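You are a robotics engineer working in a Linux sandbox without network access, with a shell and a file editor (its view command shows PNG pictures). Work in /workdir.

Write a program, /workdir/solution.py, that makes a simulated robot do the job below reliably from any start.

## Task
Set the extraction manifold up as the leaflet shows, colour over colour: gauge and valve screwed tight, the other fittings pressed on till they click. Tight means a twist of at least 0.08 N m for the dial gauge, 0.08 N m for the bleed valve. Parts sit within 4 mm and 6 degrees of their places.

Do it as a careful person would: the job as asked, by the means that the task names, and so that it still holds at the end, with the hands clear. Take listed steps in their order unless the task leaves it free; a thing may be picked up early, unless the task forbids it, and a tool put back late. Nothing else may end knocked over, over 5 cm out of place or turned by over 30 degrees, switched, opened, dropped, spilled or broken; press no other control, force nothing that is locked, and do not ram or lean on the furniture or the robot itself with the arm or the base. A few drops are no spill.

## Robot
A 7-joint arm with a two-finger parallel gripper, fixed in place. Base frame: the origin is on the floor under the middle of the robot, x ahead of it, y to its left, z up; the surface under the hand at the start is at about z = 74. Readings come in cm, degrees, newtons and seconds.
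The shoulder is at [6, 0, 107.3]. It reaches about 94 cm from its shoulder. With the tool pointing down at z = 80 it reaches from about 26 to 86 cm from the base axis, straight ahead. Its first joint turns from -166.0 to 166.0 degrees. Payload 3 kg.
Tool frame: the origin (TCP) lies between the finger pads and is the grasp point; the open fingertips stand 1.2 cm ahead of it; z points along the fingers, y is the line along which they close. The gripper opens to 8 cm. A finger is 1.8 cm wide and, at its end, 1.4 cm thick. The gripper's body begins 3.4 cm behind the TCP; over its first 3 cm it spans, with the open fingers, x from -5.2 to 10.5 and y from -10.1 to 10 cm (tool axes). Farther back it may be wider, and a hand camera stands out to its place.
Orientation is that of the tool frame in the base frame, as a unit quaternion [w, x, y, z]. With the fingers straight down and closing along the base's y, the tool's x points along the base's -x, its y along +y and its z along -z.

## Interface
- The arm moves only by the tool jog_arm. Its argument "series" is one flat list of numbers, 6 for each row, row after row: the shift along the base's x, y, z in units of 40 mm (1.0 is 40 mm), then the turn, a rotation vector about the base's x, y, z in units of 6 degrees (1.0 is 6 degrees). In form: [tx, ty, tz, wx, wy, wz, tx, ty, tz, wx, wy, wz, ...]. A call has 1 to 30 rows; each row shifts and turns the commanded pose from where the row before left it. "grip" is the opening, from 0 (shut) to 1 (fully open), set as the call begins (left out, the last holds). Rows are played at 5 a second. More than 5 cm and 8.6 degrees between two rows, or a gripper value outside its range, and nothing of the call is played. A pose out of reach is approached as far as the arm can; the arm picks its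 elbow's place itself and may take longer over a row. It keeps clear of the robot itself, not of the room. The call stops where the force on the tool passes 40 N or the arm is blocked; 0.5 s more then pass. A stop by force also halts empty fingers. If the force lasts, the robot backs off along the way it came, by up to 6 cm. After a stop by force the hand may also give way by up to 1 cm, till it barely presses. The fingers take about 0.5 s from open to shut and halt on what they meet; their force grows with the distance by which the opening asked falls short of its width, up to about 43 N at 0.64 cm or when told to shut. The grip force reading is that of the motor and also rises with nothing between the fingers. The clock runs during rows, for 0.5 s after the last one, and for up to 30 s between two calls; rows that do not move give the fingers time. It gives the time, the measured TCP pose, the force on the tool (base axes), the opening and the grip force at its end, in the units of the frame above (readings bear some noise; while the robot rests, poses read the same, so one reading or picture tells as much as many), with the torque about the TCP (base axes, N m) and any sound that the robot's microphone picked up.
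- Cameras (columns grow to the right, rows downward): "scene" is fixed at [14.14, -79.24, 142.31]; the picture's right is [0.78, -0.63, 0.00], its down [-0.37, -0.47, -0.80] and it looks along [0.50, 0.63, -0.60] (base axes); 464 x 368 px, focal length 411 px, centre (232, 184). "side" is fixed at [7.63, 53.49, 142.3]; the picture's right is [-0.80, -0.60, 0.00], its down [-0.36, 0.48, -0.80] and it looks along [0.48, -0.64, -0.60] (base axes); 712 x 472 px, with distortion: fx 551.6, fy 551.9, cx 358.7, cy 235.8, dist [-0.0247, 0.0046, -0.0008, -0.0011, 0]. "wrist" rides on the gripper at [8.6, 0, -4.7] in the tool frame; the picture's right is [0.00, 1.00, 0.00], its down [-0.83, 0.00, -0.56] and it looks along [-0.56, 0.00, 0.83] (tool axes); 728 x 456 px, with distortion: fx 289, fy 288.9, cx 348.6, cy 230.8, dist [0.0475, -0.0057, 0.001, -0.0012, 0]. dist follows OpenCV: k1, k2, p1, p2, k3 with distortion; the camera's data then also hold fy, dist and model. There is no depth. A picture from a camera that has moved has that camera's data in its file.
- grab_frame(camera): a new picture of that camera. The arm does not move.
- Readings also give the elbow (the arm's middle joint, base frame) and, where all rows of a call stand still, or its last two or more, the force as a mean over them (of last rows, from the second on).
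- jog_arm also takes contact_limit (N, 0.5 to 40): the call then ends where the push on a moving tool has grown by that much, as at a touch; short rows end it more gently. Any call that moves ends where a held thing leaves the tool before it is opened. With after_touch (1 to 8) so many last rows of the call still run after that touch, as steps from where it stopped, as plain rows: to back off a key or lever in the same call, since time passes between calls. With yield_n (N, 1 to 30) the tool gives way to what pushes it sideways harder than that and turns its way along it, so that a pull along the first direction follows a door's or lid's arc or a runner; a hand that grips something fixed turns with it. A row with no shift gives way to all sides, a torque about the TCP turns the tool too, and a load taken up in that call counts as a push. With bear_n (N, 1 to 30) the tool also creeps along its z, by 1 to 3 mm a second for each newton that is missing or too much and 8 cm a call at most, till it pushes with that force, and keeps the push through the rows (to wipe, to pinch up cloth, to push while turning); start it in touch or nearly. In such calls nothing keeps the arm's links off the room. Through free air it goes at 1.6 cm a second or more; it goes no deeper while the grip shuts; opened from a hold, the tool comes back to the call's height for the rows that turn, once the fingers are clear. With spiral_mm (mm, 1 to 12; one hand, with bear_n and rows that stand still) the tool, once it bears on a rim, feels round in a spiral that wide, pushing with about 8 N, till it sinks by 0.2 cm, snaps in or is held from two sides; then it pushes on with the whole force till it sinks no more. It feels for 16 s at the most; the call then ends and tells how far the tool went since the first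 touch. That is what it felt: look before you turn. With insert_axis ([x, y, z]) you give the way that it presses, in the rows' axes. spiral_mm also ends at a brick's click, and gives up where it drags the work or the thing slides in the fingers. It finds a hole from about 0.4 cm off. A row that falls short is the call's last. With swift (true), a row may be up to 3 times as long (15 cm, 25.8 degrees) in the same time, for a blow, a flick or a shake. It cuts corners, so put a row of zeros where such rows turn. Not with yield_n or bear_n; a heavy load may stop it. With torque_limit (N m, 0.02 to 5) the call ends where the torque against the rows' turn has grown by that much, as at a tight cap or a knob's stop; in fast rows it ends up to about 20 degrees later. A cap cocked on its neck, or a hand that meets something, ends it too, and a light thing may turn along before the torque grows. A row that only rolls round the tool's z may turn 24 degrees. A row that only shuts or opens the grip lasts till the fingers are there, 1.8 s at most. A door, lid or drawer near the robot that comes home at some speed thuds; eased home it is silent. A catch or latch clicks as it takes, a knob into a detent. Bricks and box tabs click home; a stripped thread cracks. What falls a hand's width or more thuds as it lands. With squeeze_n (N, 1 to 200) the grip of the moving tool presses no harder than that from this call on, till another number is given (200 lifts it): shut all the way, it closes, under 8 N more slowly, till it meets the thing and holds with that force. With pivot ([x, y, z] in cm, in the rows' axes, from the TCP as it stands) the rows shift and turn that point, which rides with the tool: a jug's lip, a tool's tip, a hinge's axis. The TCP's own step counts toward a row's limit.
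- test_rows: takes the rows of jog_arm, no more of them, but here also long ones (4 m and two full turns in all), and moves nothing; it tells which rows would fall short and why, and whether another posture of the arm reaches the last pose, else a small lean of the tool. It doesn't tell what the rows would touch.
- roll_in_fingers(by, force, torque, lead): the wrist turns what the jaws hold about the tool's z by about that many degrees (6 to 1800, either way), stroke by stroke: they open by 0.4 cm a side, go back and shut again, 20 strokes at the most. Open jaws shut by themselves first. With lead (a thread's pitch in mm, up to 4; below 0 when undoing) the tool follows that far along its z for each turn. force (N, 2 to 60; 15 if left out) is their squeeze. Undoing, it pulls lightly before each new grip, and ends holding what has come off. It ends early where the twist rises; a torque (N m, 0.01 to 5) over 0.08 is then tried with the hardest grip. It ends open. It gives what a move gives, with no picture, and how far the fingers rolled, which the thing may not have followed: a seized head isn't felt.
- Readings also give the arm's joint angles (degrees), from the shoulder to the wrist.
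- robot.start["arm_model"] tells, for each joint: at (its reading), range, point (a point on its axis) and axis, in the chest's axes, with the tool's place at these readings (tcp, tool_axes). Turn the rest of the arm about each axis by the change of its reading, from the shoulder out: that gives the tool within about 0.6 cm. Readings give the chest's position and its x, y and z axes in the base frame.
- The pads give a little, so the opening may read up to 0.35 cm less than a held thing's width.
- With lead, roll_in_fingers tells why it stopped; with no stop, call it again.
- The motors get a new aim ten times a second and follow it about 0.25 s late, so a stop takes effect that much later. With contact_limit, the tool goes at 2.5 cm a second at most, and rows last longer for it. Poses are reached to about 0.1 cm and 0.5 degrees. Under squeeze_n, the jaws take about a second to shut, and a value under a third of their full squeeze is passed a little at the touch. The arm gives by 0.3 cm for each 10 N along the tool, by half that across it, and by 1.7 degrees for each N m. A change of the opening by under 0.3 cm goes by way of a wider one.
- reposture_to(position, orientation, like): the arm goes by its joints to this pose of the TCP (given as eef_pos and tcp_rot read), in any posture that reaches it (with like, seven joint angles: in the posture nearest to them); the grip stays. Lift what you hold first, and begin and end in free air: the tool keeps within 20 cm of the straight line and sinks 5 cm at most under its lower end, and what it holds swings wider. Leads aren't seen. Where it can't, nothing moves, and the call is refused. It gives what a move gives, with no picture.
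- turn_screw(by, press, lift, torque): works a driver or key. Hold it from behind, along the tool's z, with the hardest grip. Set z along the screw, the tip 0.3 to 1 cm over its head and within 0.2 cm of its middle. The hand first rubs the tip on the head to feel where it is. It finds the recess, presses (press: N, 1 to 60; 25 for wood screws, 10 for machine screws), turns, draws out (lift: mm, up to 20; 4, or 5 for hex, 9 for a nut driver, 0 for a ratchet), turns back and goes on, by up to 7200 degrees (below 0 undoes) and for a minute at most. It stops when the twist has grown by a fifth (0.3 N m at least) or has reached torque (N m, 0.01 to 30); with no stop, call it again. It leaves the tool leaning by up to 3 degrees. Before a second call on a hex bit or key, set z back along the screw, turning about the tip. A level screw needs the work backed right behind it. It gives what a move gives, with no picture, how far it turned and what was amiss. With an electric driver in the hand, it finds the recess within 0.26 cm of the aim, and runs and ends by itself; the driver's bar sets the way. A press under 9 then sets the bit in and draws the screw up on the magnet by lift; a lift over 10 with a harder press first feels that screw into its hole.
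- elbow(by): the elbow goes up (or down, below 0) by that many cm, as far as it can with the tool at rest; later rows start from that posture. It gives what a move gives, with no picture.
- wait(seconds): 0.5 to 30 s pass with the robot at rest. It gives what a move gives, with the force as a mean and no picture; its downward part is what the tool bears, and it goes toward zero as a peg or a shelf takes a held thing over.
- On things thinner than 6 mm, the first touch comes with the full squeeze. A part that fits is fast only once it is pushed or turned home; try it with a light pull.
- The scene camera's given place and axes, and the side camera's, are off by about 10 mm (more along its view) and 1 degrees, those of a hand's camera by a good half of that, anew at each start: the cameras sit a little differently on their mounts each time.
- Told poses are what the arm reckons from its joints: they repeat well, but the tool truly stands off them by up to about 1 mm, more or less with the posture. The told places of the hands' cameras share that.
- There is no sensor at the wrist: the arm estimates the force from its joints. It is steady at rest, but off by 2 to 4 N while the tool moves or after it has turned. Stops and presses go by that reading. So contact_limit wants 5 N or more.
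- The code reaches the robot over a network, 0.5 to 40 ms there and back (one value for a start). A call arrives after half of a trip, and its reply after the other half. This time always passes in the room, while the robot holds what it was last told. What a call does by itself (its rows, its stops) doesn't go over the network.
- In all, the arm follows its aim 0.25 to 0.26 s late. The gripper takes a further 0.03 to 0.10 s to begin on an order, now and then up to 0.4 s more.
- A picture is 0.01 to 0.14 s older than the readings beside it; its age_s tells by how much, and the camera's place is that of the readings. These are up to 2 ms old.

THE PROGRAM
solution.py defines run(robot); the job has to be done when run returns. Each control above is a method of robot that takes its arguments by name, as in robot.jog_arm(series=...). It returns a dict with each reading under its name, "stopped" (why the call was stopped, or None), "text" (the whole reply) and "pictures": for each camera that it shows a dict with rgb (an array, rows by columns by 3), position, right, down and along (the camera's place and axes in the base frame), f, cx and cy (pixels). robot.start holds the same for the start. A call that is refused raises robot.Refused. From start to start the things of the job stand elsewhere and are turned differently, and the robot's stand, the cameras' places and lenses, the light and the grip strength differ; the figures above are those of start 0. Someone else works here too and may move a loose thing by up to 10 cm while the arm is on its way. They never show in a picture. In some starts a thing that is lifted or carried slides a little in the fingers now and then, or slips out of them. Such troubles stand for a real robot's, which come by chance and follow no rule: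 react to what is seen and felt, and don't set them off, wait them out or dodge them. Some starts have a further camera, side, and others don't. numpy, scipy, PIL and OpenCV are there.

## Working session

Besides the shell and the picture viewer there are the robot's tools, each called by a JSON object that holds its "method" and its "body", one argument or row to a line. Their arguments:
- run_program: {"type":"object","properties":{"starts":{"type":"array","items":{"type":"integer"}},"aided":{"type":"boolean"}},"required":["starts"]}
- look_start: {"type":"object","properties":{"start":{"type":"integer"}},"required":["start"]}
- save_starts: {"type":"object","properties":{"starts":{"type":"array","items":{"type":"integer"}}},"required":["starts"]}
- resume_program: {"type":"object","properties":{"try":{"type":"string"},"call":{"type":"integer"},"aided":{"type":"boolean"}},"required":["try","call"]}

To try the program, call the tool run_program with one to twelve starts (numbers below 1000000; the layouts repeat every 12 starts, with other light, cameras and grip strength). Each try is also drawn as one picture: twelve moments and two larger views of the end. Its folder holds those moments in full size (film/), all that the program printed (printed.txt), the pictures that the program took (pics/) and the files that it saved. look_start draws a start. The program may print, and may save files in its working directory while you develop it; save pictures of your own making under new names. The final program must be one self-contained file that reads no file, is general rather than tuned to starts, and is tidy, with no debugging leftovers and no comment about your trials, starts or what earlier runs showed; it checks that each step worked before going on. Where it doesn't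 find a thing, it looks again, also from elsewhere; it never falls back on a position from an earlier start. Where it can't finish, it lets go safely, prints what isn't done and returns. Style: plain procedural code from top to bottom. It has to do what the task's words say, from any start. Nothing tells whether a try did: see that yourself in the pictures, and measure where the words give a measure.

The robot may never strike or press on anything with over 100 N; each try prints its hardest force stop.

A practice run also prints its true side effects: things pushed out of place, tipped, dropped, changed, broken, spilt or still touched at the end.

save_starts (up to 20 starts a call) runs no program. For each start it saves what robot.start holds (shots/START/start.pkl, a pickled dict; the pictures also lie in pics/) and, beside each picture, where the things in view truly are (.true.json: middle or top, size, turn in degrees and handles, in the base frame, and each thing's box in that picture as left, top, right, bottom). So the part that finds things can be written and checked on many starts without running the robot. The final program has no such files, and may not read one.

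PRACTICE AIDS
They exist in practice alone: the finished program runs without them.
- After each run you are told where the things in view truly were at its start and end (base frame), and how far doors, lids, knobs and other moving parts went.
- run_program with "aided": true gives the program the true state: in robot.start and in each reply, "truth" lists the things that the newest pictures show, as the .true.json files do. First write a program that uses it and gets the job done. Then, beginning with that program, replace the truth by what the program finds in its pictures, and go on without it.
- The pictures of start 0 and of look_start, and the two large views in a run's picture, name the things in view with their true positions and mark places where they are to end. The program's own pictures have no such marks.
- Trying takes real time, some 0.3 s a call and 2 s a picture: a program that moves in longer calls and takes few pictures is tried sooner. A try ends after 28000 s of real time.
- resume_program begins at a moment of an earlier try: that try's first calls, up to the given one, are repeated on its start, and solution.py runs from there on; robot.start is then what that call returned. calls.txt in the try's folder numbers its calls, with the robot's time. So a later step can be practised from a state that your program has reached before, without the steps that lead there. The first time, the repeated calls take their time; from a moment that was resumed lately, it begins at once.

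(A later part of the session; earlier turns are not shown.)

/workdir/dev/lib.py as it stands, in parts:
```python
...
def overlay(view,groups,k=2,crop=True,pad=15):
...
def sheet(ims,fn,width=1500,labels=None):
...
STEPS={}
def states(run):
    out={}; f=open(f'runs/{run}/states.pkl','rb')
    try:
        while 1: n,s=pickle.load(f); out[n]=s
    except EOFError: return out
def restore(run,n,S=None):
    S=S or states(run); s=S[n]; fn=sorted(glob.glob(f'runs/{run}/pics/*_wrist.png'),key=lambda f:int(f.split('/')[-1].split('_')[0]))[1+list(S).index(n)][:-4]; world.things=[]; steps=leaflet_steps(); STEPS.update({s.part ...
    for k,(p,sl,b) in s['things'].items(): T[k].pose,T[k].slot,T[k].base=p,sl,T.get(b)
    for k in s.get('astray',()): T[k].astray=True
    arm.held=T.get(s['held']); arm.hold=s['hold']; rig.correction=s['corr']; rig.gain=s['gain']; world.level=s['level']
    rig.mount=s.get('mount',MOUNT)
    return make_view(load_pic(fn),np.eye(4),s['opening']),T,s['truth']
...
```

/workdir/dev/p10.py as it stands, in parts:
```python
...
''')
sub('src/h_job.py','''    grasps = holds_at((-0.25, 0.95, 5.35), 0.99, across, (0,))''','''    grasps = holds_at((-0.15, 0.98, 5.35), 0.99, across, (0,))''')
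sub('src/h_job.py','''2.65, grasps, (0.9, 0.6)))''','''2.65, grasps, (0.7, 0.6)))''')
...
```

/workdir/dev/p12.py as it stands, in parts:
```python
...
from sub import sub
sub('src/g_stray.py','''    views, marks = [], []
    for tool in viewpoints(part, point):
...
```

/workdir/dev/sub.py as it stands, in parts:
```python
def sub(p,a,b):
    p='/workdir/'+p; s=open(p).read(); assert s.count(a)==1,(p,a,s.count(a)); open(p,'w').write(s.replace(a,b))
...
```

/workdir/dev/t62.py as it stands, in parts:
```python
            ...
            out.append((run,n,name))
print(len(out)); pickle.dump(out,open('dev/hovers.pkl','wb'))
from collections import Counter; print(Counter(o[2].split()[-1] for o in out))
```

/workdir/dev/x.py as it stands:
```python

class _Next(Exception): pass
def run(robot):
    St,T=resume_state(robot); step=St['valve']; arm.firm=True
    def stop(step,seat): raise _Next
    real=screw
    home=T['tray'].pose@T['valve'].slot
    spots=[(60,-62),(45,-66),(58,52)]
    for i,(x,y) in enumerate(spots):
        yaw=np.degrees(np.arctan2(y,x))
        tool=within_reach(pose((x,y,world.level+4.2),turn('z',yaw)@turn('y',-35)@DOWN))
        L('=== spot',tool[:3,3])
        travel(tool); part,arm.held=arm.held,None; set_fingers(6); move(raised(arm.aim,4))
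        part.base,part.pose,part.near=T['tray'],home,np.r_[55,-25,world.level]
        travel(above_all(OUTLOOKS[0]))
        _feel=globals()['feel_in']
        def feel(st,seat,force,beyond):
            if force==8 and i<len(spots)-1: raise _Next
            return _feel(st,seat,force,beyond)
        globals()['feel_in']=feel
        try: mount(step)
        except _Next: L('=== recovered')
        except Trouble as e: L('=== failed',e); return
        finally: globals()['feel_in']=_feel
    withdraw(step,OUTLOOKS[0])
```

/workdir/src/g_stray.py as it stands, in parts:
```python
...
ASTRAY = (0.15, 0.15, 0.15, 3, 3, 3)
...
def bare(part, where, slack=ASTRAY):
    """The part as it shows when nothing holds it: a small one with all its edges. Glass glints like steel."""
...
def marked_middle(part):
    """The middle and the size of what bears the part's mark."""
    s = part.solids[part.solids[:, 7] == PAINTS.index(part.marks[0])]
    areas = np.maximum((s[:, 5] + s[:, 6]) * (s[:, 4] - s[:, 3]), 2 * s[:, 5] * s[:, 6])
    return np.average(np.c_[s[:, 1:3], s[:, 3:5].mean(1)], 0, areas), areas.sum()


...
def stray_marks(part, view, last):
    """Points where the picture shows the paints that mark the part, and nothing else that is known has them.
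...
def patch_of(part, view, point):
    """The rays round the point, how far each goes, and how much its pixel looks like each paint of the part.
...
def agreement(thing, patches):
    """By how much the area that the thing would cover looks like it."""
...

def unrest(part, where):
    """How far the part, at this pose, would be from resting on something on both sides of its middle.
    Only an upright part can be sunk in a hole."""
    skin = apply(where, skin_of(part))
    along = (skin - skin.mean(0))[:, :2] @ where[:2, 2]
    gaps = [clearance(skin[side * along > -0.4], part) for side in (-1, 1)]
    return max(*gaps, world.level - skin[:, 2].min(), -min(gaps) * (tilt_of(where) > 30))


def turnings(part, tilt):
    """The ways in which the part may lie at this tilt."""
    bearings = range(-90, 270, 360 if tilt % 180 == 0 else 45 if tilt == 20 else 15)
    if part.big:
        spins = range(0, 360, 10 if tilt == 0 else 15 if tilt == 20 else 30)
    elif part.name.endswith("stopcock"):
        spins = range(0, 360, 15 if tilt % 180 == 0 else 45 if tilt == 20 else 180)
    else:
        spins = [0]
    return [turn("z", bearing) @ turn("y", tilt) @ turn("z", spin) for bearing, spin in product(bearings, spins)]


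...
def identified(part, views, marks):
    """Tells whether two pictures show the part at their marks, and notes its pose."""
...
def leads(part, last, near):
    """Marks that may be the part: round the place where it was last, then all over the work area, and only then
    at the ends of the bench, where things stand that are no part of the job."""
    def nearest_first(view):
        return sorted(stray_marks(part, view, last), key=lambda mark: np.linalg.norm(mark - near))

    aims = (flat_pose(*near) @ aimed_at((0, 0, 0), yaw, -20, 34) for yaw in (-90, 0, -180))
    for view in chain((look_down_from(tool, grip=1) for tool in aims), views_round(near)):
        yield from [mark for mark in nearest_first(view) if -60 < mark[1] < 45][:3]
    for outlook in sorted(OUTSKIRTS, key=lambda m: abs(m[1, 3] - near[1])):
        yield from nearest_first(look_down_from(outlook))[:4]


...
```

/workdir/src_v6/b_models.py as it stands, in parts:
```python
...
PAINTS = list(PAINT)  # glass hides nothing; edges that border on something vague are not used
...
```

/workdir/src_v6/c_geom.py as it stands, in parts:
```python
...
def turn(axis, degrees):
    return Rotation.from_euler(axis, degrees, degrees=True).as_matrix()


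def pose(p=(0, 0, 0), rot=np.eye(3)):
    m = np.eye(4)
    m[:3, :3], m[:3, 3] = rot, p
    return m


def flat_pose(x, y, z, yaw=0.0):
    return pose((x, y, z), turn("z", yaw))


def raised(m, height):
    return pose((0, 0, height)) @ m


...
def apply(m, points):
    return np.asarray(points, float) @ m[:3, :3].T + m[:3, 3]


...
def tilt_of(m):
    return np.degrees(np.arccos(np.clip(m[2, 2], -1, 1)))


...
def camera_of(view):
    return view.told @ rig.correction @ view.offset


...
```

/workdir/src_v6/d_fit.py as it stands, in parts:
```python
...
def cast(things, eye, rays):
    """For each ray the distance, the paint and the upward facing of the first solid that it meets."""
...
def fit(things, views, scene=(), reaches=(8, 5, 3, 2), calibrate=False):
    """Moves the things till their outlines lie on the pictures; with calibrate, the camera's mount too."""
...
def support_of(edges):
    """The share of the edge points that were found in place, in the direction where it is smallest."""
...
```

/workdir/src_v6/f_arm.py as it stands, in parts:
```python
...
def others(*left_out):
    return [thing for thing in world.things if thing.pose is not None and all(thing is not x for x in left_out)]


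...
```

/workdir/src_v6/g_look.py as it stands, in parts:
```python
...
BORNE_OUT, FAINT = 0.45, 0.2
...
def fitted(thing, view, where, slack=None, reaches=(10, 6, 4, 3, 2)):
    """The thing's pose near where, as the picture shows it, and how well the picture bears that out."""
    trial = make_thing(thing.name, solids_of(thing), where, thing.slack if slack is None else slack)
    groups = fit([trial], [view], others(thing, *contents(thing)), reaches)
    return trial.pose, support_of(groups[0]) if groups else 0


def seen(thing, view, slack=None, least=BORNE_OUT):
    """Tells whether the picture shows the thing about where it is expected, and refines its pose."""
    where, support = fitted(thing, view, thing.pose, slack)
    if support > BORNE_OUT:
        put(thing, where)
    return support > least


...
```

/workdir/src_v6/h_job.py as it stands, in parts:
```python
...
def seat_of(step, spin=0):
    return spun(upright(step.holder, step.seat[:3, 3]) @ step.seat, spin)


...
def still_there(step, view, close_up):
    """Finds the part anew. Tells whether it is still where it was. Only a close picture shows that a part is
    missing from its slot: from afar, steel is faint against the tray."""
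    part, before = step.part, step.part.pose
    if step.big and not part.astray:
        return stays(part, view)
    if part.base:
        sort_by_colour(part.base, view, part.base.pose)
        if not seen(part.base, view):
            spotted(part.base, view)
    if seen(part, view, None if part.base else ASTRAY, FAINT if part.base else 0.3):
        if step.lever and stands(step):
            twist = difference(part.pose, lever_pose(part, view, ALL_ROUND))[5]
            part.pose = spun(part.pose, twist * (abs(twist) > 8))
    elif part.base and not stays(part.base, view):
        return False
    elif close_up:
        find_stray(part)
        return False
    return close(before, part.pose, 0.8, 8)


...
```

```bash
cd /workdir && cat > dev/t63.py <<'EOF'
import sys; sys.path.insert(0,'dev')
from lib import *
def share(part,patch,where):
    depth,paint,_=cast([bare(part,where)],patch.eye,patch.rays)
    cov=np.flatnonzero((depth<patch.depth)&np.isin(paint,[PAINTS.index(m) for m in part.marks]))
    return np.mean(patch.looks[paint[cov],cov]>0) if len(cov) else 0
for run,n,name in pickle.load(open('dev/hovers.pkl','rb')):
    v,T,tr=restore(run,n); p=T[name]
    w,s=fitted(p,v,p.pose,ASTRAY)
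    patch=patch_of(p,v,apply(p.pose,marked_middle(p)[0]))
    cam=camera_of(v)
    sh=[share(p,patch,pose(d*cam[:3,a])@p.pose) for d in (0.5,-0.5,1,-1) for a in (0,1)]
    t=tr.get(name if 'stopper' not in name else 'stopper')
    c=apply(p.pose,(0,-0.6 if 'stopcock' in name else 0,t[0]['size'][2]/2)) if t else None
    e=min(np.linalg.norm(c-x['centre']) for x in t) if t else -1
    print(run,n,name,f'tilt {tilt_of(p.pose):.0f} err {e:.2f} sup {s:.2f} share {share(p,patch,p.pose):.2f} shifted.5 {max(sh[:4]):.2f} 1: {max(sh[4:]):.2f}')
EOF
time python3 dev/t63.py
```

```text
024_start12 622 valve tilt 0 err 1.10 sup 0.07 share 0.49 shifted.5 0.67 1: 0.73
024_start12 631 valve tilt 176 err 1.11 sup 0.40 share 0.97 shifted.5 0.80 1: 0.59
024_start12 652 valve tilt 58 err 0.13 sup 0.48 share 0.90 shifted.5 0.81 1: 0.61
024_start12 668 valve tilt 0 err 0.11 sup 0.84 share 0.81 shifted.5 0.77 1: 0.62
024_start12 708 nipple tilt 109 err 0.13 sup 0.51 share 0.97 shifted.5 0.55 1: 0.00
024_start12 730 nipple tilt 94 err 0.33 sup 0.45 share 1.00 shifted.5 0.43 1: 0.00
024_start12 775 left stopper tilt 88 err 0.06 sup 0.63 share 0.91 shifted.5 0.80 1: 0.59
024_start12 797 left stopper tilt 93 err 0.09 sup 1.00 share 0.99 shifted.5 0.79 1: 0.54
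024_start12 843 red stopcock tilt 94 err 0.15 sup 0.63 share 0.94 shifted.5 0.60 1: 0.27
024_start12 847 red stopcock tilt 94 err 0.20 sup 0.70 share 0.97 shifted.5 0.61 1: 0.28
024_start12 853 red stopcock tilt 94 err 0.22 sup 0.59 share 0.88 shifted.5 0.72 1: 0.46
024_start12 859 red stopcock tilt 91 err 0.15 sup 0.64 share 0.97 shifted.5 0.57 1: 0.26
024_start12 867 red stopcock tilt 93 err 0.22 sup 0.61 share 0.94 shifted.5 0.60 1: 0.28
024_start12 872 red stopcock tilt 93 err 0.29 sup 0.73 share 0.95 shifted.5 0.65 1: 0.29
024_start12 876 red stopcock tilt 93 err 0.25 sup 0.63 share 0.97 shifted.5 0.57 1: 0.28
024_start12 882 red stopcock tilt 93 err 0.29 sup 0.59 share 0.93 shifted.5 0.57 1: 0.29
024_start12 888 red stopcock tilt 93 err 0.32 sup 0.64 share 0.79 shifted.5 0.80 1: 0.45
025_start24 284 gauge tilt 1 err 0.18 sup 1.00 share 0.87 shifted.5 0.69 1: 0.53
025_start24 410 red stopcock tilt 0 err 0.27 sup 0.53 share 0.83 shifted.5 0.61 1: 0.33
025_start24 413 red stopcock tilt 1 err 0.15 sup 0.83 share 0.91 shifted.5 0.57 1: 0.29
025_start24 436 red stopcock tilt 0 err 0.24 sup 0.60 share 0.88 shifted.5 0.59 1: 0.32
025_start25 492 blue stopcock tilt 19 err -1.00 sup 0.65 share 0.90 shifted.5 0.56 1: 0.23
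025_start26 104 red tube tilt 20 err 1.48 sup 0.45 share 0.75 shifted.5 0.96 1: 0.65
025_start26 111 red tube tilt 21 err 1.60 sup 0.41 share 0.98 shifted.5 0.82 1: 0.47
025_start26 243 yellow tube tilt 95 err 0.32 sup 0.59 share 1.00 shifted.5 0.74 1: 0.45
025_start26 248 yellow tube tilt 98 err 0.24 sup 0.68 share 1.00 shifted.5 0.77 1: 0.46
025_start26 254 yellow tube tilt 99 err 0.34 sup 0.25 share 0.55 shifted.5 0.86 1: 0.68
025_start26 288 yellow tube tilt 99 err 0.34 sup 0.44 share 0.56 shifted.5 0.88 1: 0.70
025_start29 96 green tube tilt 2 err 0.22 sup 0.67 share 0.75 shifted.5 0.67 1: 0.29
028_start36 308 red stopcock tilt 0 err -1.00 sup 0.54 share 0.86 shifted.5 0.57 1: 0.26
028_start37 191 gauge tilt 0 err -1.00 sup 0.80 share 0.74 shifted.5 0.64 1: 0.53
028_start41 293 red stopcock tilt 0 err -1.00 sup 0.63 share 0.89 shifted.5 0.55 1: 0.29
028_start41 296 red stopcock tilt 0 err -1.00 sup 0.82 share 0.93 shifted.5 0.58 1: 0.32
028_start41 311 red stopcock tilt 0 err -1.00 sup 0.64 share 0.90 shifted.5 0.56 1: 0.29
028_start41 335 red stopcock tilt 0 err -1.00 sup 0.51 share 0.84 shifted.5 0.55 1: 0.31
028_start41 338 red stopcock tilt 1 err -1.00 sup 0.75 share 0.92 shifted.5 0.58 1: 0.30
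028_start41 362 red stopcock tilt 0 err -1.00 sup 0.55 share 0.88 shifted.5 0.55 1: 0.29
028_start41 365 red stopcock tilt 1 err -1.00 sup 0.80 share 0.91 shifted.5 0.57 1: 0.31
028_start41 388 red stopcock tilt 0 err -1.00 sup 0.57 share 0.86 shifted.5 0.56 1: 0.31
028_start41 391 red stopcock tilt 1 err -1.00 sup 0.79 share 0.94 shifted.5 0.58 1: 0.30
028_start41 437 yellow stopcock tilt 0 err -1.00 sup 0.21 share 0.88 shifted.5 0.65 1: 0.36
028_start41 452 yellow stopcock tilt 2 err -1.00 sup 0.37 share 0.92 shifted.5 0.66 1: 0.32
034_start57 195 gauge tilt 177 err -1.00 sup 0.43 share 0.84 shifted.5 0.68 1: 0.49
034_start57 216 gauge tilt 90 err -1.00 sup 0.69 share 0.89 shifted.5 0.78 1: 0.62
034_start57 238 gauge tilt 0 err -1.00 sup 0.98 share 0.69 shifted.5 0.62 1: 0.51
034_start59 362 blue stopcock tilt 0 err -1.00 sup 0.66 share 0.83 shifted.5 0.55 1: 0.24
047_start53 260 valve tilt 103 err 0.15 sup 0.20 share 0.97 shifted.5 0.81 1: 0.63
047_start53 292 valve tilt 103 err 0.13 sup 0.17 share 0.97 shifted.5 0.82 1: 0.64
047_start53 324 valve tilt 102 err 0.12 sup 0.12 share 0.97 shifted.5 0.82 1: 0.65
047_start53 356 valve tilt 103 err 0.13 sup 0.12 share 0.98 shifted.5 0.82 1: 0.64
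real	0m14.912s
user	0m14.199s
sys	0m0.888s
```

```bash
cd /workdir && cat > dev/p13.py <<'EOF'
import sys; sys.path.insert(0,'dev')
from sub import sub
sub('src/g_stray.py','''def unrest(part, where):''','''def fills_outline(part, view):
    """Tells whether the part's mark shows all over the area where it is expected. Edges may be lost in shadow."""
    patch = patch_of(part, view, apply(part.pose, marked_middle(part)[0]))
    depth, paint, _ = cast([bare(part, part.pose)], patch.eye, patch.rays)
    covered = np.flatnonzero((depth < patch.depth) & np.isin(paint, [PAINTS.index(mark) for mark in part.marks]))
    return len(covered) > 20 and np.mean(patch.looks[paint[covered], covered] > 0) > 0.85


def unrest(part, where):''')
sub('src/g_stray.py','''        yield from [mark for mark in nearest_first(view) if -60 < mark[1] < 45][:3]
''','''        yield from [mark for mark in nearest_first(view) if -60 < mark[1] < 45 or np.linalg.norm(mark - near) < 5][:3]
''')
sub('src/h_job.py','''    if seen(part, view, None if part.base else ASTRAY, FAINT if part.base else 0.3):
''','''    if seen(part, view, None, FAINT) if part.base else seen(part, view, ASTRAY, 0.3) or fills_outline(part, view):
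''')
EOF
python3 dev/p13.py && python3 dev/names.py; awk 'length>120' src/*.py; dev/mk.sh dev/log.py dev/state.py dev/resume.py dev/x.py
```

```text
unused globals ['rest_force', 'tru']
```

{"method": "resume_program", "body": {
  "try": "034_start53",
  "call": 223,
  "aided": true
}}

```text
start 53: the program ran to its end; ended at 1722 s after 624 calls; force stops 0; side effects: none; picture: runs/048_start53/film.png
truly, at the start (base frame, cm): manifold tank middle [58.2, -11.5, 79.7], turned -109.0 degrees; collection rack middle [69.1, 16.1, 78.9], turned -100.0 degrees; tank gasket middle [44.4, 15.9, 74.5], turned -84.0 degrees; manifold lid middle [71.4, -38.6, 77.0], turned -92.0 degrees; red banded tube middle [86.0, 13.3, 78.9], turned -77.0 degrees; yellow banded tube middle [84.0, 21.9, 78.9], turned -77.0 degrees; green banded tube middle [87.0, 9.0, 78.9], turned -77.0 degrees; blue banded tube middle [85.0, 17.6, 78.9], turned -77.0 degrees; dial gauge middle [58.3, -31.2, 77.1], turned -111.0 degrees; bleed valve middle [55.5, -38.5, 76.9], turned -111.0 degrees; hose nipple middle [53.9, -42.6, 77.4], turned -111.0 degrees; port stopper middle [47.3, -44.7, 76.5], turned -111.0 degrees; port stopper middle [52.3, -46.7, 76.5], turned -111.0 degrees; red stopcock middle [51.7, -32.2, 77.2], turned -111.0 degrees; yellow stopcock middle [48.5, -40.4, 77.2], turned -111.0 degrees; green stopcock middle [53.3, -28.2, 77.2], turned -111.0 degrees
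truly, at the end (base frame, cm): manifold tank middle [58.2, -11.5, 79.7], turned -109.0 degrees; collection rack middle [58.3, -11.4, 79.9], turned -109.0 degrees; tank gasket middle [58.2, -11.5, 85.3], turned -109.0 degrees; manifold lid middle [58.1, -11.5, 86.3], turned -109.0 degrees; red banded tube middle [57.9, -6.2, 79.7], turned -101.0 degrees; yellow banded tube middle [56.9, -9.3, 79.7], turned -109.0 degrees; green banded tube middle [56.0, -12.2, 79.7], turned -110.0 degrees; blue banded tube middle [54.9, -15.2, 79.7], turned -108.0 degrees; dial gauge middle [63.1, -5.6, 89.0], turned 168.0 degrees; bleed valve middle [58.8, 52.5, 75.2], turned -47.0 degrees; hose nipple middle [53.9, -42.6, 77.4], turned -111.0 degrees; port stopper middle [47.3, -44.7, 76.5], turned -112.0 degrees; port stopper middle [52.3, -46.7, 76.5], turned -111.0 degrees; red stopcock middle [51.7, -32.3, 77.2], turned -112.0 degrees; yellow stopcock middle [48.5, -40.4, 77.2], turned -112.0 degrees; green stopcock middle [53.3, -28.2, 77.2], turned -112.0 degrees
Trouble: the valve is nowhere to be seen.
Trouble: the valve is nowhere to be seen.
Trouble: the valve is nowhere to be seen.
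Trouble: the valve is nowhere to be seen.
Trouble: the valve is nowhere to be seen.
Trouble: the valve is nowhere to be seen.
Trouble: the valve is nowhere to be seen.
Trouble: the valve is nowhere to be seen.
Trouble: the valve is nowhere to be seen.
Trouble: the valve is nowhere to be seen.
Trouble: the valve is nowhere to be seen.
Trouble: the valve is nowhere to be seen.
```

```bash
cd /workdir && grep -vE "nearest_fi|fit (lid|rack)" runs/048_start53/log.txt | head -70 | cut -c1-180
```

```text
[224|442] === spot [ 60.   -62.    78.13]
[229|460] mount valve
[229|460]  * find_stray valve
[252|500]    inspected fit valve 0.00 d [0. 0. 0. 0. 0. 0.] err [-20.22 -12.5    1.69] yaw 24.6 tilt 0.0/90
[256|510]    inspected fit valve 0.00 d [0. 0. 0. 0. 0. 0.] err [-20.22 -12.5    1.69] yaw 24.6 tilt 0.0/90
[256|510]  * likeliest [ 59.9 -61.9  75.3] tilt 103 bear 132 sup 0.6 true ([59.8, -61.9, 75.2], -136.0, 90) cpu 4.3
[260|529]    still_ther fit valve 0.16 d [ 0.03  0.02  0.01 -1.64  0.52  0.03] err [ 0.01 -0.01 -0.05] yaw 88.2 tilt 103.2/90
[265|536]    g fit valve 0.35 d [ 0.01 -0.07  0.07 -0.    0.36 -0.06] err [ 0.01 -0.1   0.03] yaw 89.5 tilt 103.2/90
[265|536]    g fit valve 0.01 d [-0.   -0.06 -0.   -0.    0.02 -0.06] err [-0.01 -0.09 -0.54] yaw 89.5 tilt 102.8/90
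[265|536]    g fit valve 0.00 d [ 0.  0.  0.  0. -0.  0.] err [-0.01 -0.03 -1.04] yaw 89.2 tilt 102.8/90
[265|536]    g fit valve 0.09 d [-0.01 -0.06 -0.09 -0.    0.16 -0.06] err [-0.02 -0.09  0.37] yaw 89.5 tilt 103.0/90
[265|536]  * picked w 2.31  heading 178 slant 68 lean 35 room 0.11 [239.9   -0.29]
[265|536]  * lay_down valve
[271|557]  * find_stray valve
[274|560]    TRUTH valve [59.8, -62.0, 78.1] -137.0 -> [50.7, 19.9, 75.0] 87.0 67
[277|567]    inspected fit valve 0.50 d [ 0.08 -0.02 -0.18 -0.53  0.27  0.02] err [ 0.01 -0.01 -0.  ] yaw -91.7 tilt 87.7/67
[281|577]    inspected fit valve 0.20 d [ 0.01  0.03  0.02  0.72 -0.4   0.01] err [-0.08  0.01  0.2 ] yaw -90.9 tilt 87.0/67
[281|577]  * likeliest [50.7 19.9 74.9] tilt 68 bear 2 sup 0.49 true ([50.7, 19.9, 75.0], 87.0, 67) cpu 3.2
[285|592]    still_ther fit valve 0.64 d [-0.01 -0.02 -0.02 -0.36 -0.32 -0.  ] err [ 0.12  0.01 -0.  ] yaw -83.5 tilt 67.8/67
[290|599]    g fit valve 0.65 d [-0.08 -0.03  0.01  0.01  1.11 -0.01] err [ 0.09 -0.04  0.08] yaw -82.9 tilt 68.8/67
[290|599]  * picked w 2.31  heading -19 slant 33 lean 35 room 0.11 [90.5  0.3]
[296|609]    g fit valve 0.70 d [ 0.01 -0.04  0.02 -0.   -0.21 -0.01] err [ 0.04 -0.01  0.07] yaw -75.4 tilt 0.1/0
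[296|609]  * set_in valve
[298|612]    jog_arm stopped in row 7: the force on the tool changed by as much as was asked; the commanded pose now lies on the row's line, as far along as the tool got [] F [-0.3
[298|612]   sink 0.44 lateral [ 0.03 -0.01]
[304|618]    TRUTH valve [59.6, -15.6, 90.7] 57.0 -> [59.6, -15.6, 89.1] 57.0 0
[304|618]    still_ther fit valve 0.90 d [-0.    0.05  0.06 -0.12  0.1   0.  ] err [ 0.02  0.1  -0.1 ] yaw -166.0 tilt 0.2/0
[309|624]    g fit valve 0.81 d [ 0.05 -0.01  0.1   0.32  0.    0.01] err [-0.03  0.09 -0.02] yaw -166.0 tilt 0.2/0
[309|624]    picked w 2.31  heading -4 slant 0 lean 0 room 0.44 [0.  0.3]
[311|625]    g fit valve 1.00 d [ 0.02  0.07  0.07  1.67  0.   -0.  ] err [-0.06  0.16 -0.07] yaw -166.0 tilt 1.6/0
[311|625] === recovered
[311|625] === spot [ 45.   -66.    78.13]
[316|644] mount valve
[316|644]  * find_stray valve
[318|645]    TRUTH valve [59.5, -15.6, 90.8] 57.0 -> [41.9, -61.7, 75.7] 46.0 180
[339|683]    inspected fit valve 0.00 d [0. 0. 0. 0. 0. 0.] err [-26.58   4.24   1.19] yaw -157.4 tilt 0.0/180
[343|694]    inspected fit valve 0.00 d [0. 0. 0. 0. 0. 0.] err [-26.58   4.24   1.19] yaw -157.4 tilt 0.0/180
[343|694]  * likeliest [ 42.  -61.7  75.7] tilt 178 bear -21 sup 0.94 true ([41.9, -61.7, 75.7], 46.0, 180) cpu 3.0
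[347|707]    still_ther fit valve 1.00 d [-0.02  0.01  0.05 -0.95  0.63 -0.01] err [-0.    0.09  0.13] yaw 41.7 tilt 177.5/180
[352|714]    g fit valve 0.80 d [-0.05 -0.01 -0.06  0.41 -0.23 -0.01] err [0.03 0.06 0.09] yaw 41.6 tilt 178.0/180
[352|714]  * picked w 2.28  heading 83 slant 138 lean 40 room 0.07 [-75.02  -2.53]
[352|714]  * lay_down valve
[355|731]    jog_arm stopped in row 9: the force on the tool changed by as much as was asked; the commanded pose now lies on the row's line, as far along as the tool got [] F [-0.2
[357|735]  * find_stray valve
[360|738]    TRUTH valve [42.0, -61.8, 78.7] 46.0 -> [50.1, 18.7, 75.0] -125.0 67
[363|745]    inspected fit valve 0.00 d [0. 0. 0. 0. 0. 0.] err [1.84 0.75 1.16] yaw -161.2 tilt 118.0/67
[367|755]    inspected fit valve 0.00 d [ 0.   -0.   -0.   -0.13 -0.1   0.  ] err [1.84 0.75 1.16] yaw -161.3 tilt 118.0/67
[367|755]  * likeliest [50.1 18.7 74.9] tilt 68 bear -15 sup 0.42 true ([50.1, 18.7, 75.0], -125.0, 67) cpu 3.5
[371|770]    still_ther fit valve 0.73 d [-0.01 -0.04 -0.01 -0.6  -0.61 -0.01] err [0.11 0.01 0.02] yaw 110.2 tilt 67.2/67
[376|777]    g fit valve 0.65 d [-0.11 -0.05  0.02 -0.01  1.58 -0.01] err [-0.01 -0.05  0.08] yaw 110.5 tilt 68.7/67
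[376|777]  * picked w 2.31  heading -34 slant 32 lean 35 room 0.11 [89.71  0.3 ]
[382|786]    g fit valve 0.66 d [ 0.   -0.05  0.04 -0.   -0.12 -0.01] err [ 0.09 -0.01  0.01] yaw 134.8 tilt 0.1/1
[382|786]  * set_in valve
[384|790]    jog_arm stopped in row 7: the force on the tool changed by as much as was asked; the commanded pose now lies on the row's line, as far along as the tool got [] F [-1.8
[384|790]   sink 0.43 lateral [ 0.06 -0.01]
[390|796]    TRUTH valve [59.5, -15.7, 90.8] -154.0 -> [59.6, -15.7, 89.1] -154.0 0
[390|796]    still_ther fit valve 0.92 d [ 0.02  0.08  0.06 -0.39  0.07  0.  ] err [-0.02  0.08 -0.1 ] yaw 45.1 tilt 0.4/0
[395|802]    g fit valve 0.67 d [ 0.05 -0.    0.1   0.18 -0.   -0.  ] err [ 0.05  0.14 -0.05] yaw 46.0 tilt 0.3/0
[395|802]    picked w 2.31  heading -4 slant 0 lean 0 room 0.48 [0.  0.3]
[397|803]    g fit valve 0.79 d [ 0.03  0.06  0.08  1.17 -0.   -0.  ] err [ 0.06  0.16 -0.1 ] yaw 46.0 tilt 1.2/1
[397|803] === recovered
[397|803] === spot [58.   52.   78.13]
[402|824] mount valve
[402|824]  * find_stray valve
[404|826]    TRUTH valve [59.5, -15.6, 90.9] -155.0 -> [58.8, 52.5, 75.2] -47.0 90
[427|867]    inspected fit valve 0.00 d [0. 0. 0. 0. 0. 0.] err [85.89 30.27  1.76] yaw -64.4 tilt 0.0/90
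[431|878]    inspected fit valve 0.00 d [0. 0. 0. 0. 0. 0.] err [85.89 30.27  1.76] yaw -64.4 tilt 0.0/90
[431|878]  * likeliest [58.9 52.6 74.9] tilt 78 bear -138 sup 0.15 true ([58.8, 52.5, 75.2], -47.0, 90) cpu 5.3
[431|878]  * inspected [59. 53. 75.] False
[431|878]  * inspected [74. 62. 74.] False
```

```bash
cd /workdir && grep -H "likeliest" runs/0[2-4]*/log.txt | grep -v "^runs/047" | sed -E 's#runs/##; s#/log.txt##' | awk '{for(i=1;i<=NF;i++) if($i=="sup" && $(i+1)<0.42) print}' | cut -c1-170 | head -60
```

```text
024_start12:[219|352]  * likeliest [ 57.  -35.9  70.4] tilt 0 bear 0 sup 0.0 true ([55.8, -35.4, 77.9], -113.0, 0) cpu 2.0
024_start12:[227|370]  * likeliest [ 57.  -36.1  70.7] tilt 0 bear 0 sup 0.0 true ([55.8, -35.4, 77.9], -113.0, 0) cpu 2.0
024_start12:[260|440]  * likeliest [ 56.8 -35.9  70.6] tilt 0 bear 0 sup 0.0 true ([55.8, -35.4, 77.9], -113.0, 0) cpu 1.7
024_start12:[268|459]  * likeliest [ 56.7 -36.   71.3] tilt 0 bear 0 sup 0.0 true ([55.8, -35.4, 77.9], -113.0, 0) cpu 1.8
024_start12:[303|535]  * likeliest [ 57.  -35.9  70.2] tilt 0 bear 0 sup 0.0 true ([55.8, -35.4, 77.9], -113.0, 0) cpu 2.0
024_start12:[311|554]  * likeliest [ 56.9 -35.9  71. ] tilt 0 bear 0 sup 0.0 true ([55.8, -35.4, 77.9], -113.0, 0) cpu 1.7
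024_start12:[341|617]  * likeliest [ 57.1 -35.9  70.2] tilt 0 bear 0 sup 0.0 true ([55.8, -35.4, 77.9], -113.0, 0) cpu 1.7
024_start12:[349|636]  * likeliest [ 57.  -36.   70.8] tilt 0 bear 0 sup 0.0 true ([55.8, -35.4, 77.9], -113.0, 0) cpu 1.5
024_start12:[385|714]  * likeliest [ 57.1 -36.   69.9] tilt 0 bear 0 sup 0.0 true ([55.8, -35.4, 77.9], -113.0, 0) cpu 1.7
024_start12:[393|733]  * likeliest [ 57.  -36.   70.7] tilt 0 bear 0 sup 0.0 true ([55.8, -35.4, 77.9], -113.0, 0) cpu 1.7
024_start12:[426|801]  * likeliest [ 57.1 -35.9  70. ] tilt 0 bear 0 sup 0.0 true ([55.8, -35.4, 77.9], -113.0, 0) cpu 1.7
024_start12:[434|820]  * likeliest [ 56.9 -36.   70.9] tilt 0 bear 0 sup 0.0 true ([55.8, -35.4, 77.9], -113.0, 0) cpu 1.8
024_start12:[467|888]  * likeliest [ 57.3 -36.   69.6] tilt 0 bear 0 sup 0.0 true ([55.8, -35.4, 77.9], -113.0, 0) cpu 1.7
024_start12:[475|907]  * likeliest [ 57.1 -36.   70.9] tilt 0 bear 0 sup 0.0 true ([55.8, -35.4, 77.9], -113.0, 0) cpu 1.8
024_start12:[514|992]  * likeliest [ 57.2 -35.9  69.9] tilt 0 bear 0 sup 0.0 true ([55.8, -35.4, 77.9], -113.0, 0) cpu 1.7
024_start12:[522|1010]  * likeliest [ 57.  -36.   70.8] tilt 0 bear 0 sup 0.0 true ([55.8, -35.4, 77.9], -113.0, 0) cpu 1.6
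024_start12:[563|1100]  * likeliest [ 57.1 -36.   70.3] tilt 0 bear 0 sup 0.0 true ([55.8, -35.4, 77.9], -113.0, 0) cpu 1.6
024_start12:[571|1118]  * likeliest [ 57.1 -36.   70.7] tilt 0 bear 0 sup 0.0 true ([55.8, -35.4, 77.9], -113.0, 0) cpu 1.6
025_start25:[368|705]  * likeliest [ 47.4 -32.9  76. ] tilt 155 bear -4 sup 0.2 true ([47.3, -32.7, 75.9], -75.0, 180) cpu 8.4
025_start25:[377|735]  * likeliest [ 47.6 -32.7  75.9] tilt 147 bear 10 sup 0.11 true ([47.3, -32.7, 75.9], -75.0, 180) cpu 8.1
025_start25:[401|780]  * likeliest [ 47.4 -32.8  76.1] tilt 147 bear -0 sup 0.11 true ([47.3, -32.7, 75.9], -75.0, 180) cpu 6.9
025_start25:[410|809]  * likeliest [ 47.6 -33.2  75.8] tilt 144 bear -9 sup 0.12 true ([47.3, -32.7, 75.9], -75.0, 180) cpu 8.5
025_start26:[70|114]  * likeliest [81.4  9.4 81.5] tilt 91 bear -17 sup 0.2 true ([83.9, 9.3, 80.4], -89.0, 29) cpu 4.3
025_start26:[101|162]  * likeliest [85.   8.4 79.8] tilt 20 bear -135 sup 0.34 true ([83.9, 9.3, 80.4], -89.0, 29) cpu 4.4
025_start26:[232|370]  * likeliest [78.4 15.1 81.1] tilt 142 bear 121 sup 0.24 true ([79.8, 18.5, 78.0], -55.0, 90) cpu 4.9
025_start26:[262|460]  * likeliest [78.4 15.1 81. ] tilt 141 bear 120 sup 0.23 true ([79.8, 18.5, 78.0], -55.0, 90) cpu 4.9
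025_start26:[271|482]  * likeliest [78.1 15.3 80.9] tilt 144 bear 118 sup 0.3 true ([79.8, 18.5, 78.0], -55.0, 90) cpu 5.3
027_start16:[92|179]  * likeliest [ 57.6 -18.5  81.4] tilt 76 bear 161 sup 0.18 true ([62.0, -20.2, 84.7], -118.0, 61) cpu 23.4
028_start41:[443|788]  * likeliest [56.4 -9.4 88.7] tilt 84 bear 20 sup 0.03 true  cpu 5.8
048_start53:[431|878]  * likeliest [58.9 52.6 74.9] tilt 78 bear -138 sup 0.15 true ([58.8, 52.5, 75.2], -47.0, 90) cpu 5.3
048_start53:[467|953]  * likeliest [59.  52.6 74.9] tilt 78 bear -139 sup 0.13 true ([58.8, 52.5, 75.2], -47.0, 90) cpu 3.4
048_start53:[507|1032]  * likeliest [58.9 52.7 74.8] tilt 74 bear -134 sup 0.11 true ([58.8, 52.5, 75.2], -47.0, 90) cpu 3.6
048_start53:[543|1106]  * likeliest [58.9 52.7 74.8] tilt 74 bear -132 sup 0.09 true ([58.8, 52.5, 75.2], -47.0, 90) cpu 4.4
048_start53:[583|1186]  * likeliest [58.9 52.5 74.9] tilt 77 bear -139 sup 0.15 true ([58.8, 52.5, 75.2], -47.0, 90) cpu 3.4
048_start53:[619|1258]  * likeliest [58.9 52.6 74.8] tilt 74 bear -138 sup 0.12 true ([58.8, 52.5, 75.2], -47.0, 90) cpu 3.4
048_start53:[659|1340]  * likeliest [58.9 52.5 74.9] tilt 80 bear -139 sup 0.2 true ([58.8, 52.5, 75.2], -47.0, 90) cpu 3.1
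048_start53:[695|1412]  * likeliest [59.  52.6 74.9] tilt 74 bear -138 sup 0.1 true ([58.8, 52.5, 75.2], -47.0, 90) cpu 3.0
048_start53:[731|1486]  * likeliest [58.9 52.7 74.8] tilt 72 bear -132 sup 0.11 true ([58.8, 52.5, 75.2], -47.0, 90) cpu 3.4
048_start53:[771|1567]  * likeliest [58.9 52.6 74.8] tilt 74 bear -138 sup 0.17 true ([58.8, 52.5, 75.2], -47.0, 90) cpu 3.3
048_start53:[811|1647]  * likeliest [58.9 52.6 74.8] tilt 75 bear -137 sup 0.1 true ([58.8, 52.5, 75.2], -47.0, 90) cpu 4.3
048_start53:[847|1722]  * likeliest [58.9 52.7 74.7] tilt 73 bear -132 sup 0.11 true ([58.8, 52.5, 75.2], -47.0, 90) cpu 4.7
```

```bash
cd /workdir && cat > dev/t64.py <<'EOF'
import sys; sys.path.insert(0,'dev')
from lib import *
def shares(part,view):
    patch = patch_of(part, view, apply(part.pose, marked_middle(part)[0]))
    depth, paint, _ = cast([bare(part, part.pose)], patch.eye, patch.rays)
    ids=[PAINTS.index(m) for m in part.marks]
    on=(depth < patch.depth); cov=np.flatnonzero(on & np.isin(paint, ids))
    out=(patch.looks[ids].max(0)>0)&~on
    return round(np.mean(patch.looks[paint[cov], cov] > 0),2) if len(cov) else 0, round(out.sum()/max(1,len(cov)),2)
ims=[]
for run,n,name,pt in [('048_start53',431,'valve',(58.8,52.5,75.2)),('048_start53',507,'valve',(58.8,52.5,75.2)),('048_start53',256,'valve',(59.8,-61.9,75.2)),('048_start53',367,'valve',(50.1,18.7,75)),
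   ('025_start25',368,'blue stopcock',(47.3,-32.7,76)),('025_start26',70,'red tube',(83.9,9.3,82)),('025_start26',232,'yellow tube',(79,16,79)),('028_start41',443,'yellow stopcock',(56.4,-9.4,89))]:
    S=states(run); ks=list(S); a=ks[ks.index(n)-1]
    name=[k for k in S[n]['astray'] if S[n]['things'][k][0] is None][0]
    v0,_,_=restore(run,a,S); v1,T,tr=restore(run,n,S); p=T[name]; views=[v0,v1]
    last=flat_pose(30,0,74)
    marks=[min(stray_marks(p,v,last),key=lambda m:np.linalg.norm(m-pt),default=None) for v in views]
    if any(m is None for m in marks): print(run,n,'no marks'); continue
    res={}
    _l=likeliest
    def lk(*a):
        res['r']=_l(*a); return res['r']
    import lib; lib.likeliest=lk
    identified(p,views,marks); lib.likeliest=_l
    p.pose=res['r'][0]
    print(run,n,name,p.pose[:3,3].round(1),round(tilt_of(p.pose)),round(res['r'][1],2),[shares(p,v) for v in views])
    for v in views:
        t=bare(p,p.pose,(1e-3,)*6); g=fit([t],[v],others(p),reaches=(2,)); ims.append(overlay(v,g,4))
sheet(ims,'o.png')
EOF
python3 dev/t64.py
```

```text
048_start53 431 valve [60.1 53.6 74.5] 78 0.15 [(np.float64(0.95), np.float64(0.09)), (np.float64(0.94), np.float64(0.11))]
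048_start53 507 valve [60.  53.8 74.4] 74 0.11 [(np.float64(0.93), np.float64(0.12)), (np.float64(0.95), np.float64(0.11))]
048_start53 256 valve [ 61.  -63.1  75.6] 103 0.6 [(np.float64(0.98), np.float64(0.05)), (np.float64(0.96), np.float64(0.1))]
048_start53 367 valve [48.7 19.1 74.2] 68 0.42 [(np.float64(1.0), np.float64(0.14)), (np.float64(0.98), np.float64(0.06))]
025_start25 368 red stopcock [ 46.5 -32.7  77.7] 143 0.19 [(np.float64(0.17), np.float64(0.52)), (np.float64(0.37), np.float64(0.12))]
025_start26 70 red tube [77.4 10.7 81.2] 90 0.17 [(np.float64(0.23), np.float64(0.08)), (np.float64(0.43), np.float64(0.08))]
025_start26 232 yellow tube [79.8 12.6 84.3] 139 0.26 [(np.float64(0.96), np.float64(0.1)), (np.float64(0.8), np.float64(0.71))]
028_start41 443 yellow stopcock [56.2 -9.5 87.8] 4 0.12 [(np.float64(0.48), np.float64(0.58)), (np.float64(0.59), np.float64(0.21))]
```

View /workdir/o.png

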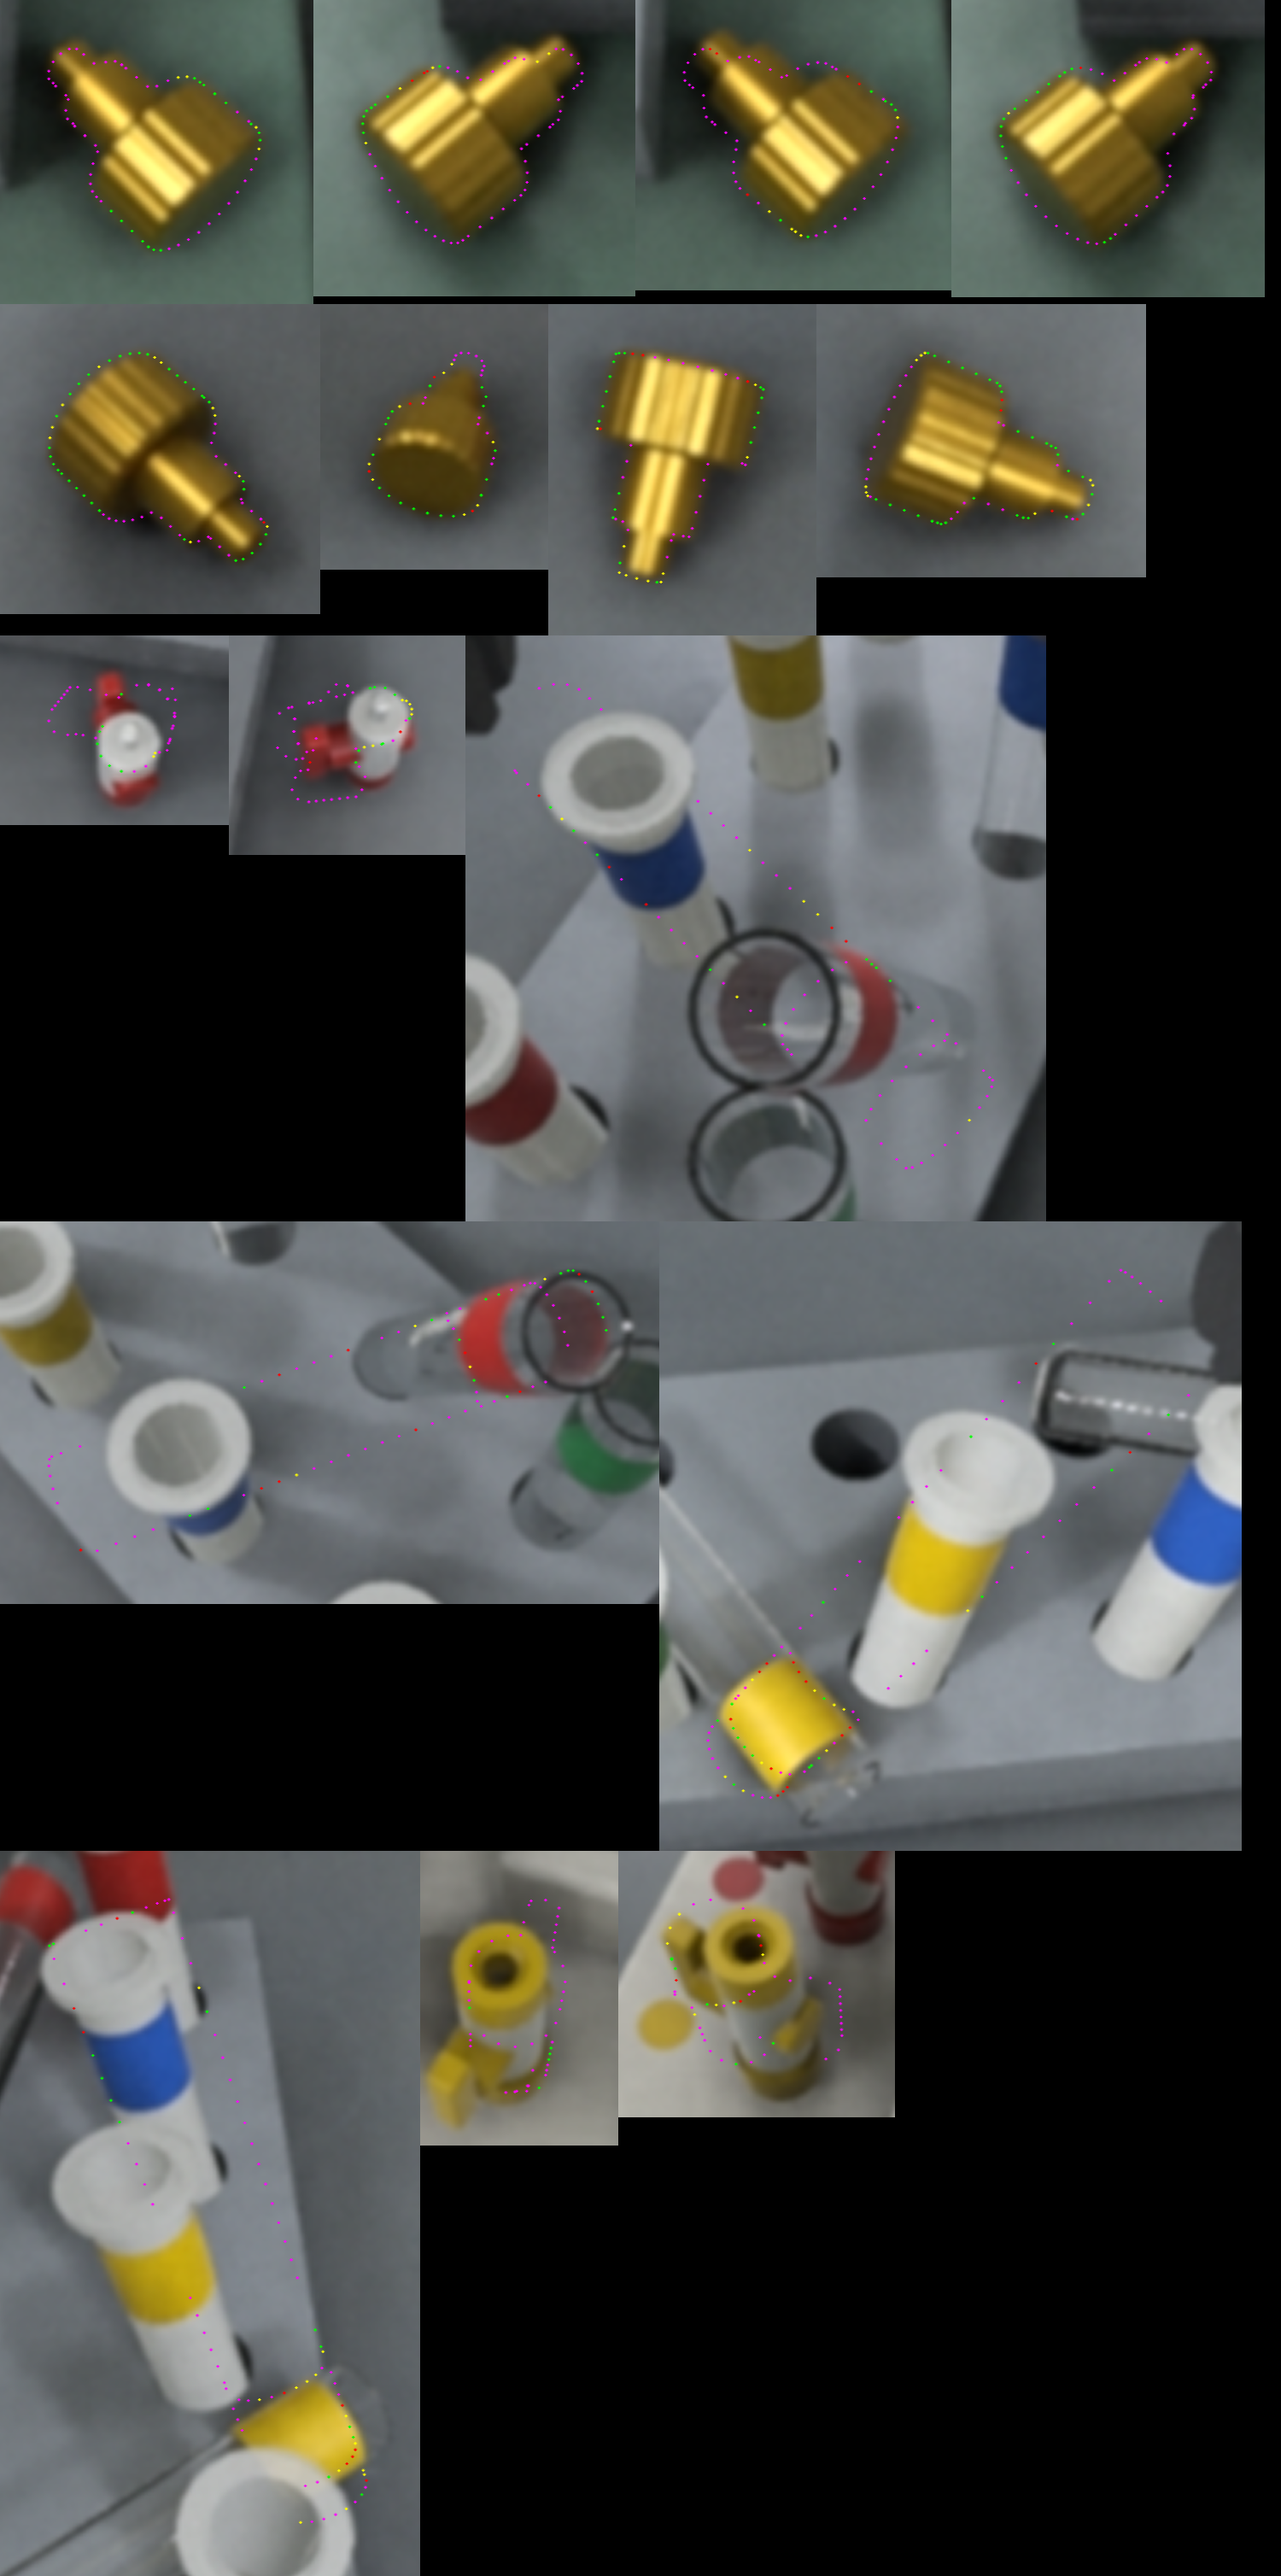

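```bash
cd /workdir && sed -n 70,80p src/b_models.py; cat > dev/t65.py <<'EOF'
import sys; sys.path.insert(0,'dev')
from lib import *
import lib
ims=[]
for run,n,pt,true in [('025_start25',368,(47.3,-32.7,76),[pose((47.3,-32.7,77.8),turn('z',s)@turn('y',180)) for s in range(0,360,10)]),('028_start41',443,(56.4,-9.4,89),None)]:
    S=states(run); ks=list(S); a=ks[ks.index(n)-1]
    name=[k for k in S[n]['astray'] if S[n]['things'][k][0] is None][0]
    v0,_,_=restore(run,a,S); v1,T,tr=restore(run,n,S); p=T[name]; views=[v0,v1]
    last=flat_pose(30,0,74)
    marks=[min(stray_marks(p,v,last),key=lambda m:np.linalg.norm(m-pt),default=None) for v in views]
    print(marks,tr.get(name))
    if true is None: true=[raised(seat_of(STEPS[name],s),0.1) for s in range(-60,60,5)]
    else: true=[pose((dx,dy,0))@t for t in true for dx in(-.6,-.3,0,.3,.6) for dy in (-.6,-.3,0,.3,.6)]
    patches=[patch_of(p,v,np.mean(marks,0)) for v in views]
    best=max(true,key=lambda w:agreement(bare(p,w),patches)); print('true merit',agreement(bare(p,best),patches),best[:3,3],apply(best,marked_middle(p)[0]),unrest(p,best))
    t=bare(p,best,(0.3,0.3,0.3,10,10,10)); g=fit([t],views,others(p)); print('sup',[support_of(x) for x in g],agreement(t,patches),unrest(p,t.pose))
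    _l=likeliest
    def lk(*a):
        r=_l(*a); print(a[2],'got',agreement(bare(p,r[0]),patches),r[1],unrest(p,r[0])); return r
    lib.likeliest=lk; identified(p,views,marks); lib.likeliest=_l
    ims+=[overlay(v,g,5) for v in views]
sheet(ims,'o.png')
EOF
python3 dev/t65.py
```

```text
def stopcock(colour):
    plug = [box(0, -0.22, 1.98 - h, 1.98 + h, width, 1.88, colour, 0) for width, h in ((0.82, 0.22), (0.5, 0.4))]
    return [rod(0, 0, 0, 0.7, 0.4, "steel", 0), rod(0, 0, 0.7, 2.98, 1.15, "steel", 0),
            rod(0, 0, 2.98, 3.79, 1.18, colour), box(0, -1.36, 1.02, 2.95, 0.4, 0.56, colour)] + plug


def tube(colour):
    return [rod(0, 0, 6.32, 7.92, 1.6, colour), spot(0, 0, 7.92, 1.6, "shade", 0),
            rod(0, 0, 0, 8.6, 1.6, "glass", 0), spot(0, 0, 4.4, 2.2, "vague", 0)]


[array([ 48.796, -32.444,  74.727]), array([ 48.   , -33.064,  74.723])] [{'name': 'red stopcock', 'centre': [47.3, -32.7, 75.9], 'size': [1.2, 2.4, 3.8], 'yaw': -75.0, 'tilt': 180, 'foot_top_z': [74.0, 77.8]}]
true merit 3.0826801413654197 [ 47.  -33.   77.8] [ 47.427 -32.845  75.446] 0.036784548695550257
sup [np.float64(0.9097975049330398), np.float64(0.8010335878089522)] 3.476877040524778 0.032766429804894415
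[array([ 48.074, -32.397,  76.629]), array([ 48.398, -32.754,  74.725])] got 1.7003805264920322 0.19074414191460304 0.3294262804882777
[array([58.222, -9.357, 87.791]), array([55.876, -7.724, 87.759])] None
true merit 2.861738364447155 [56.689 -9.423 87.298] [56.311 -9.17  89.652] 0.0
sup [np.float64(0.0898122489198476), np.float64(0.49681263242945395)] 3.0209107822842087 0.0
[array([56.642, -9.531, 91.167]), array([57.049, -8.541, 87.775])] got 1.5750683203179454 0.11831461564124732 0.0
```

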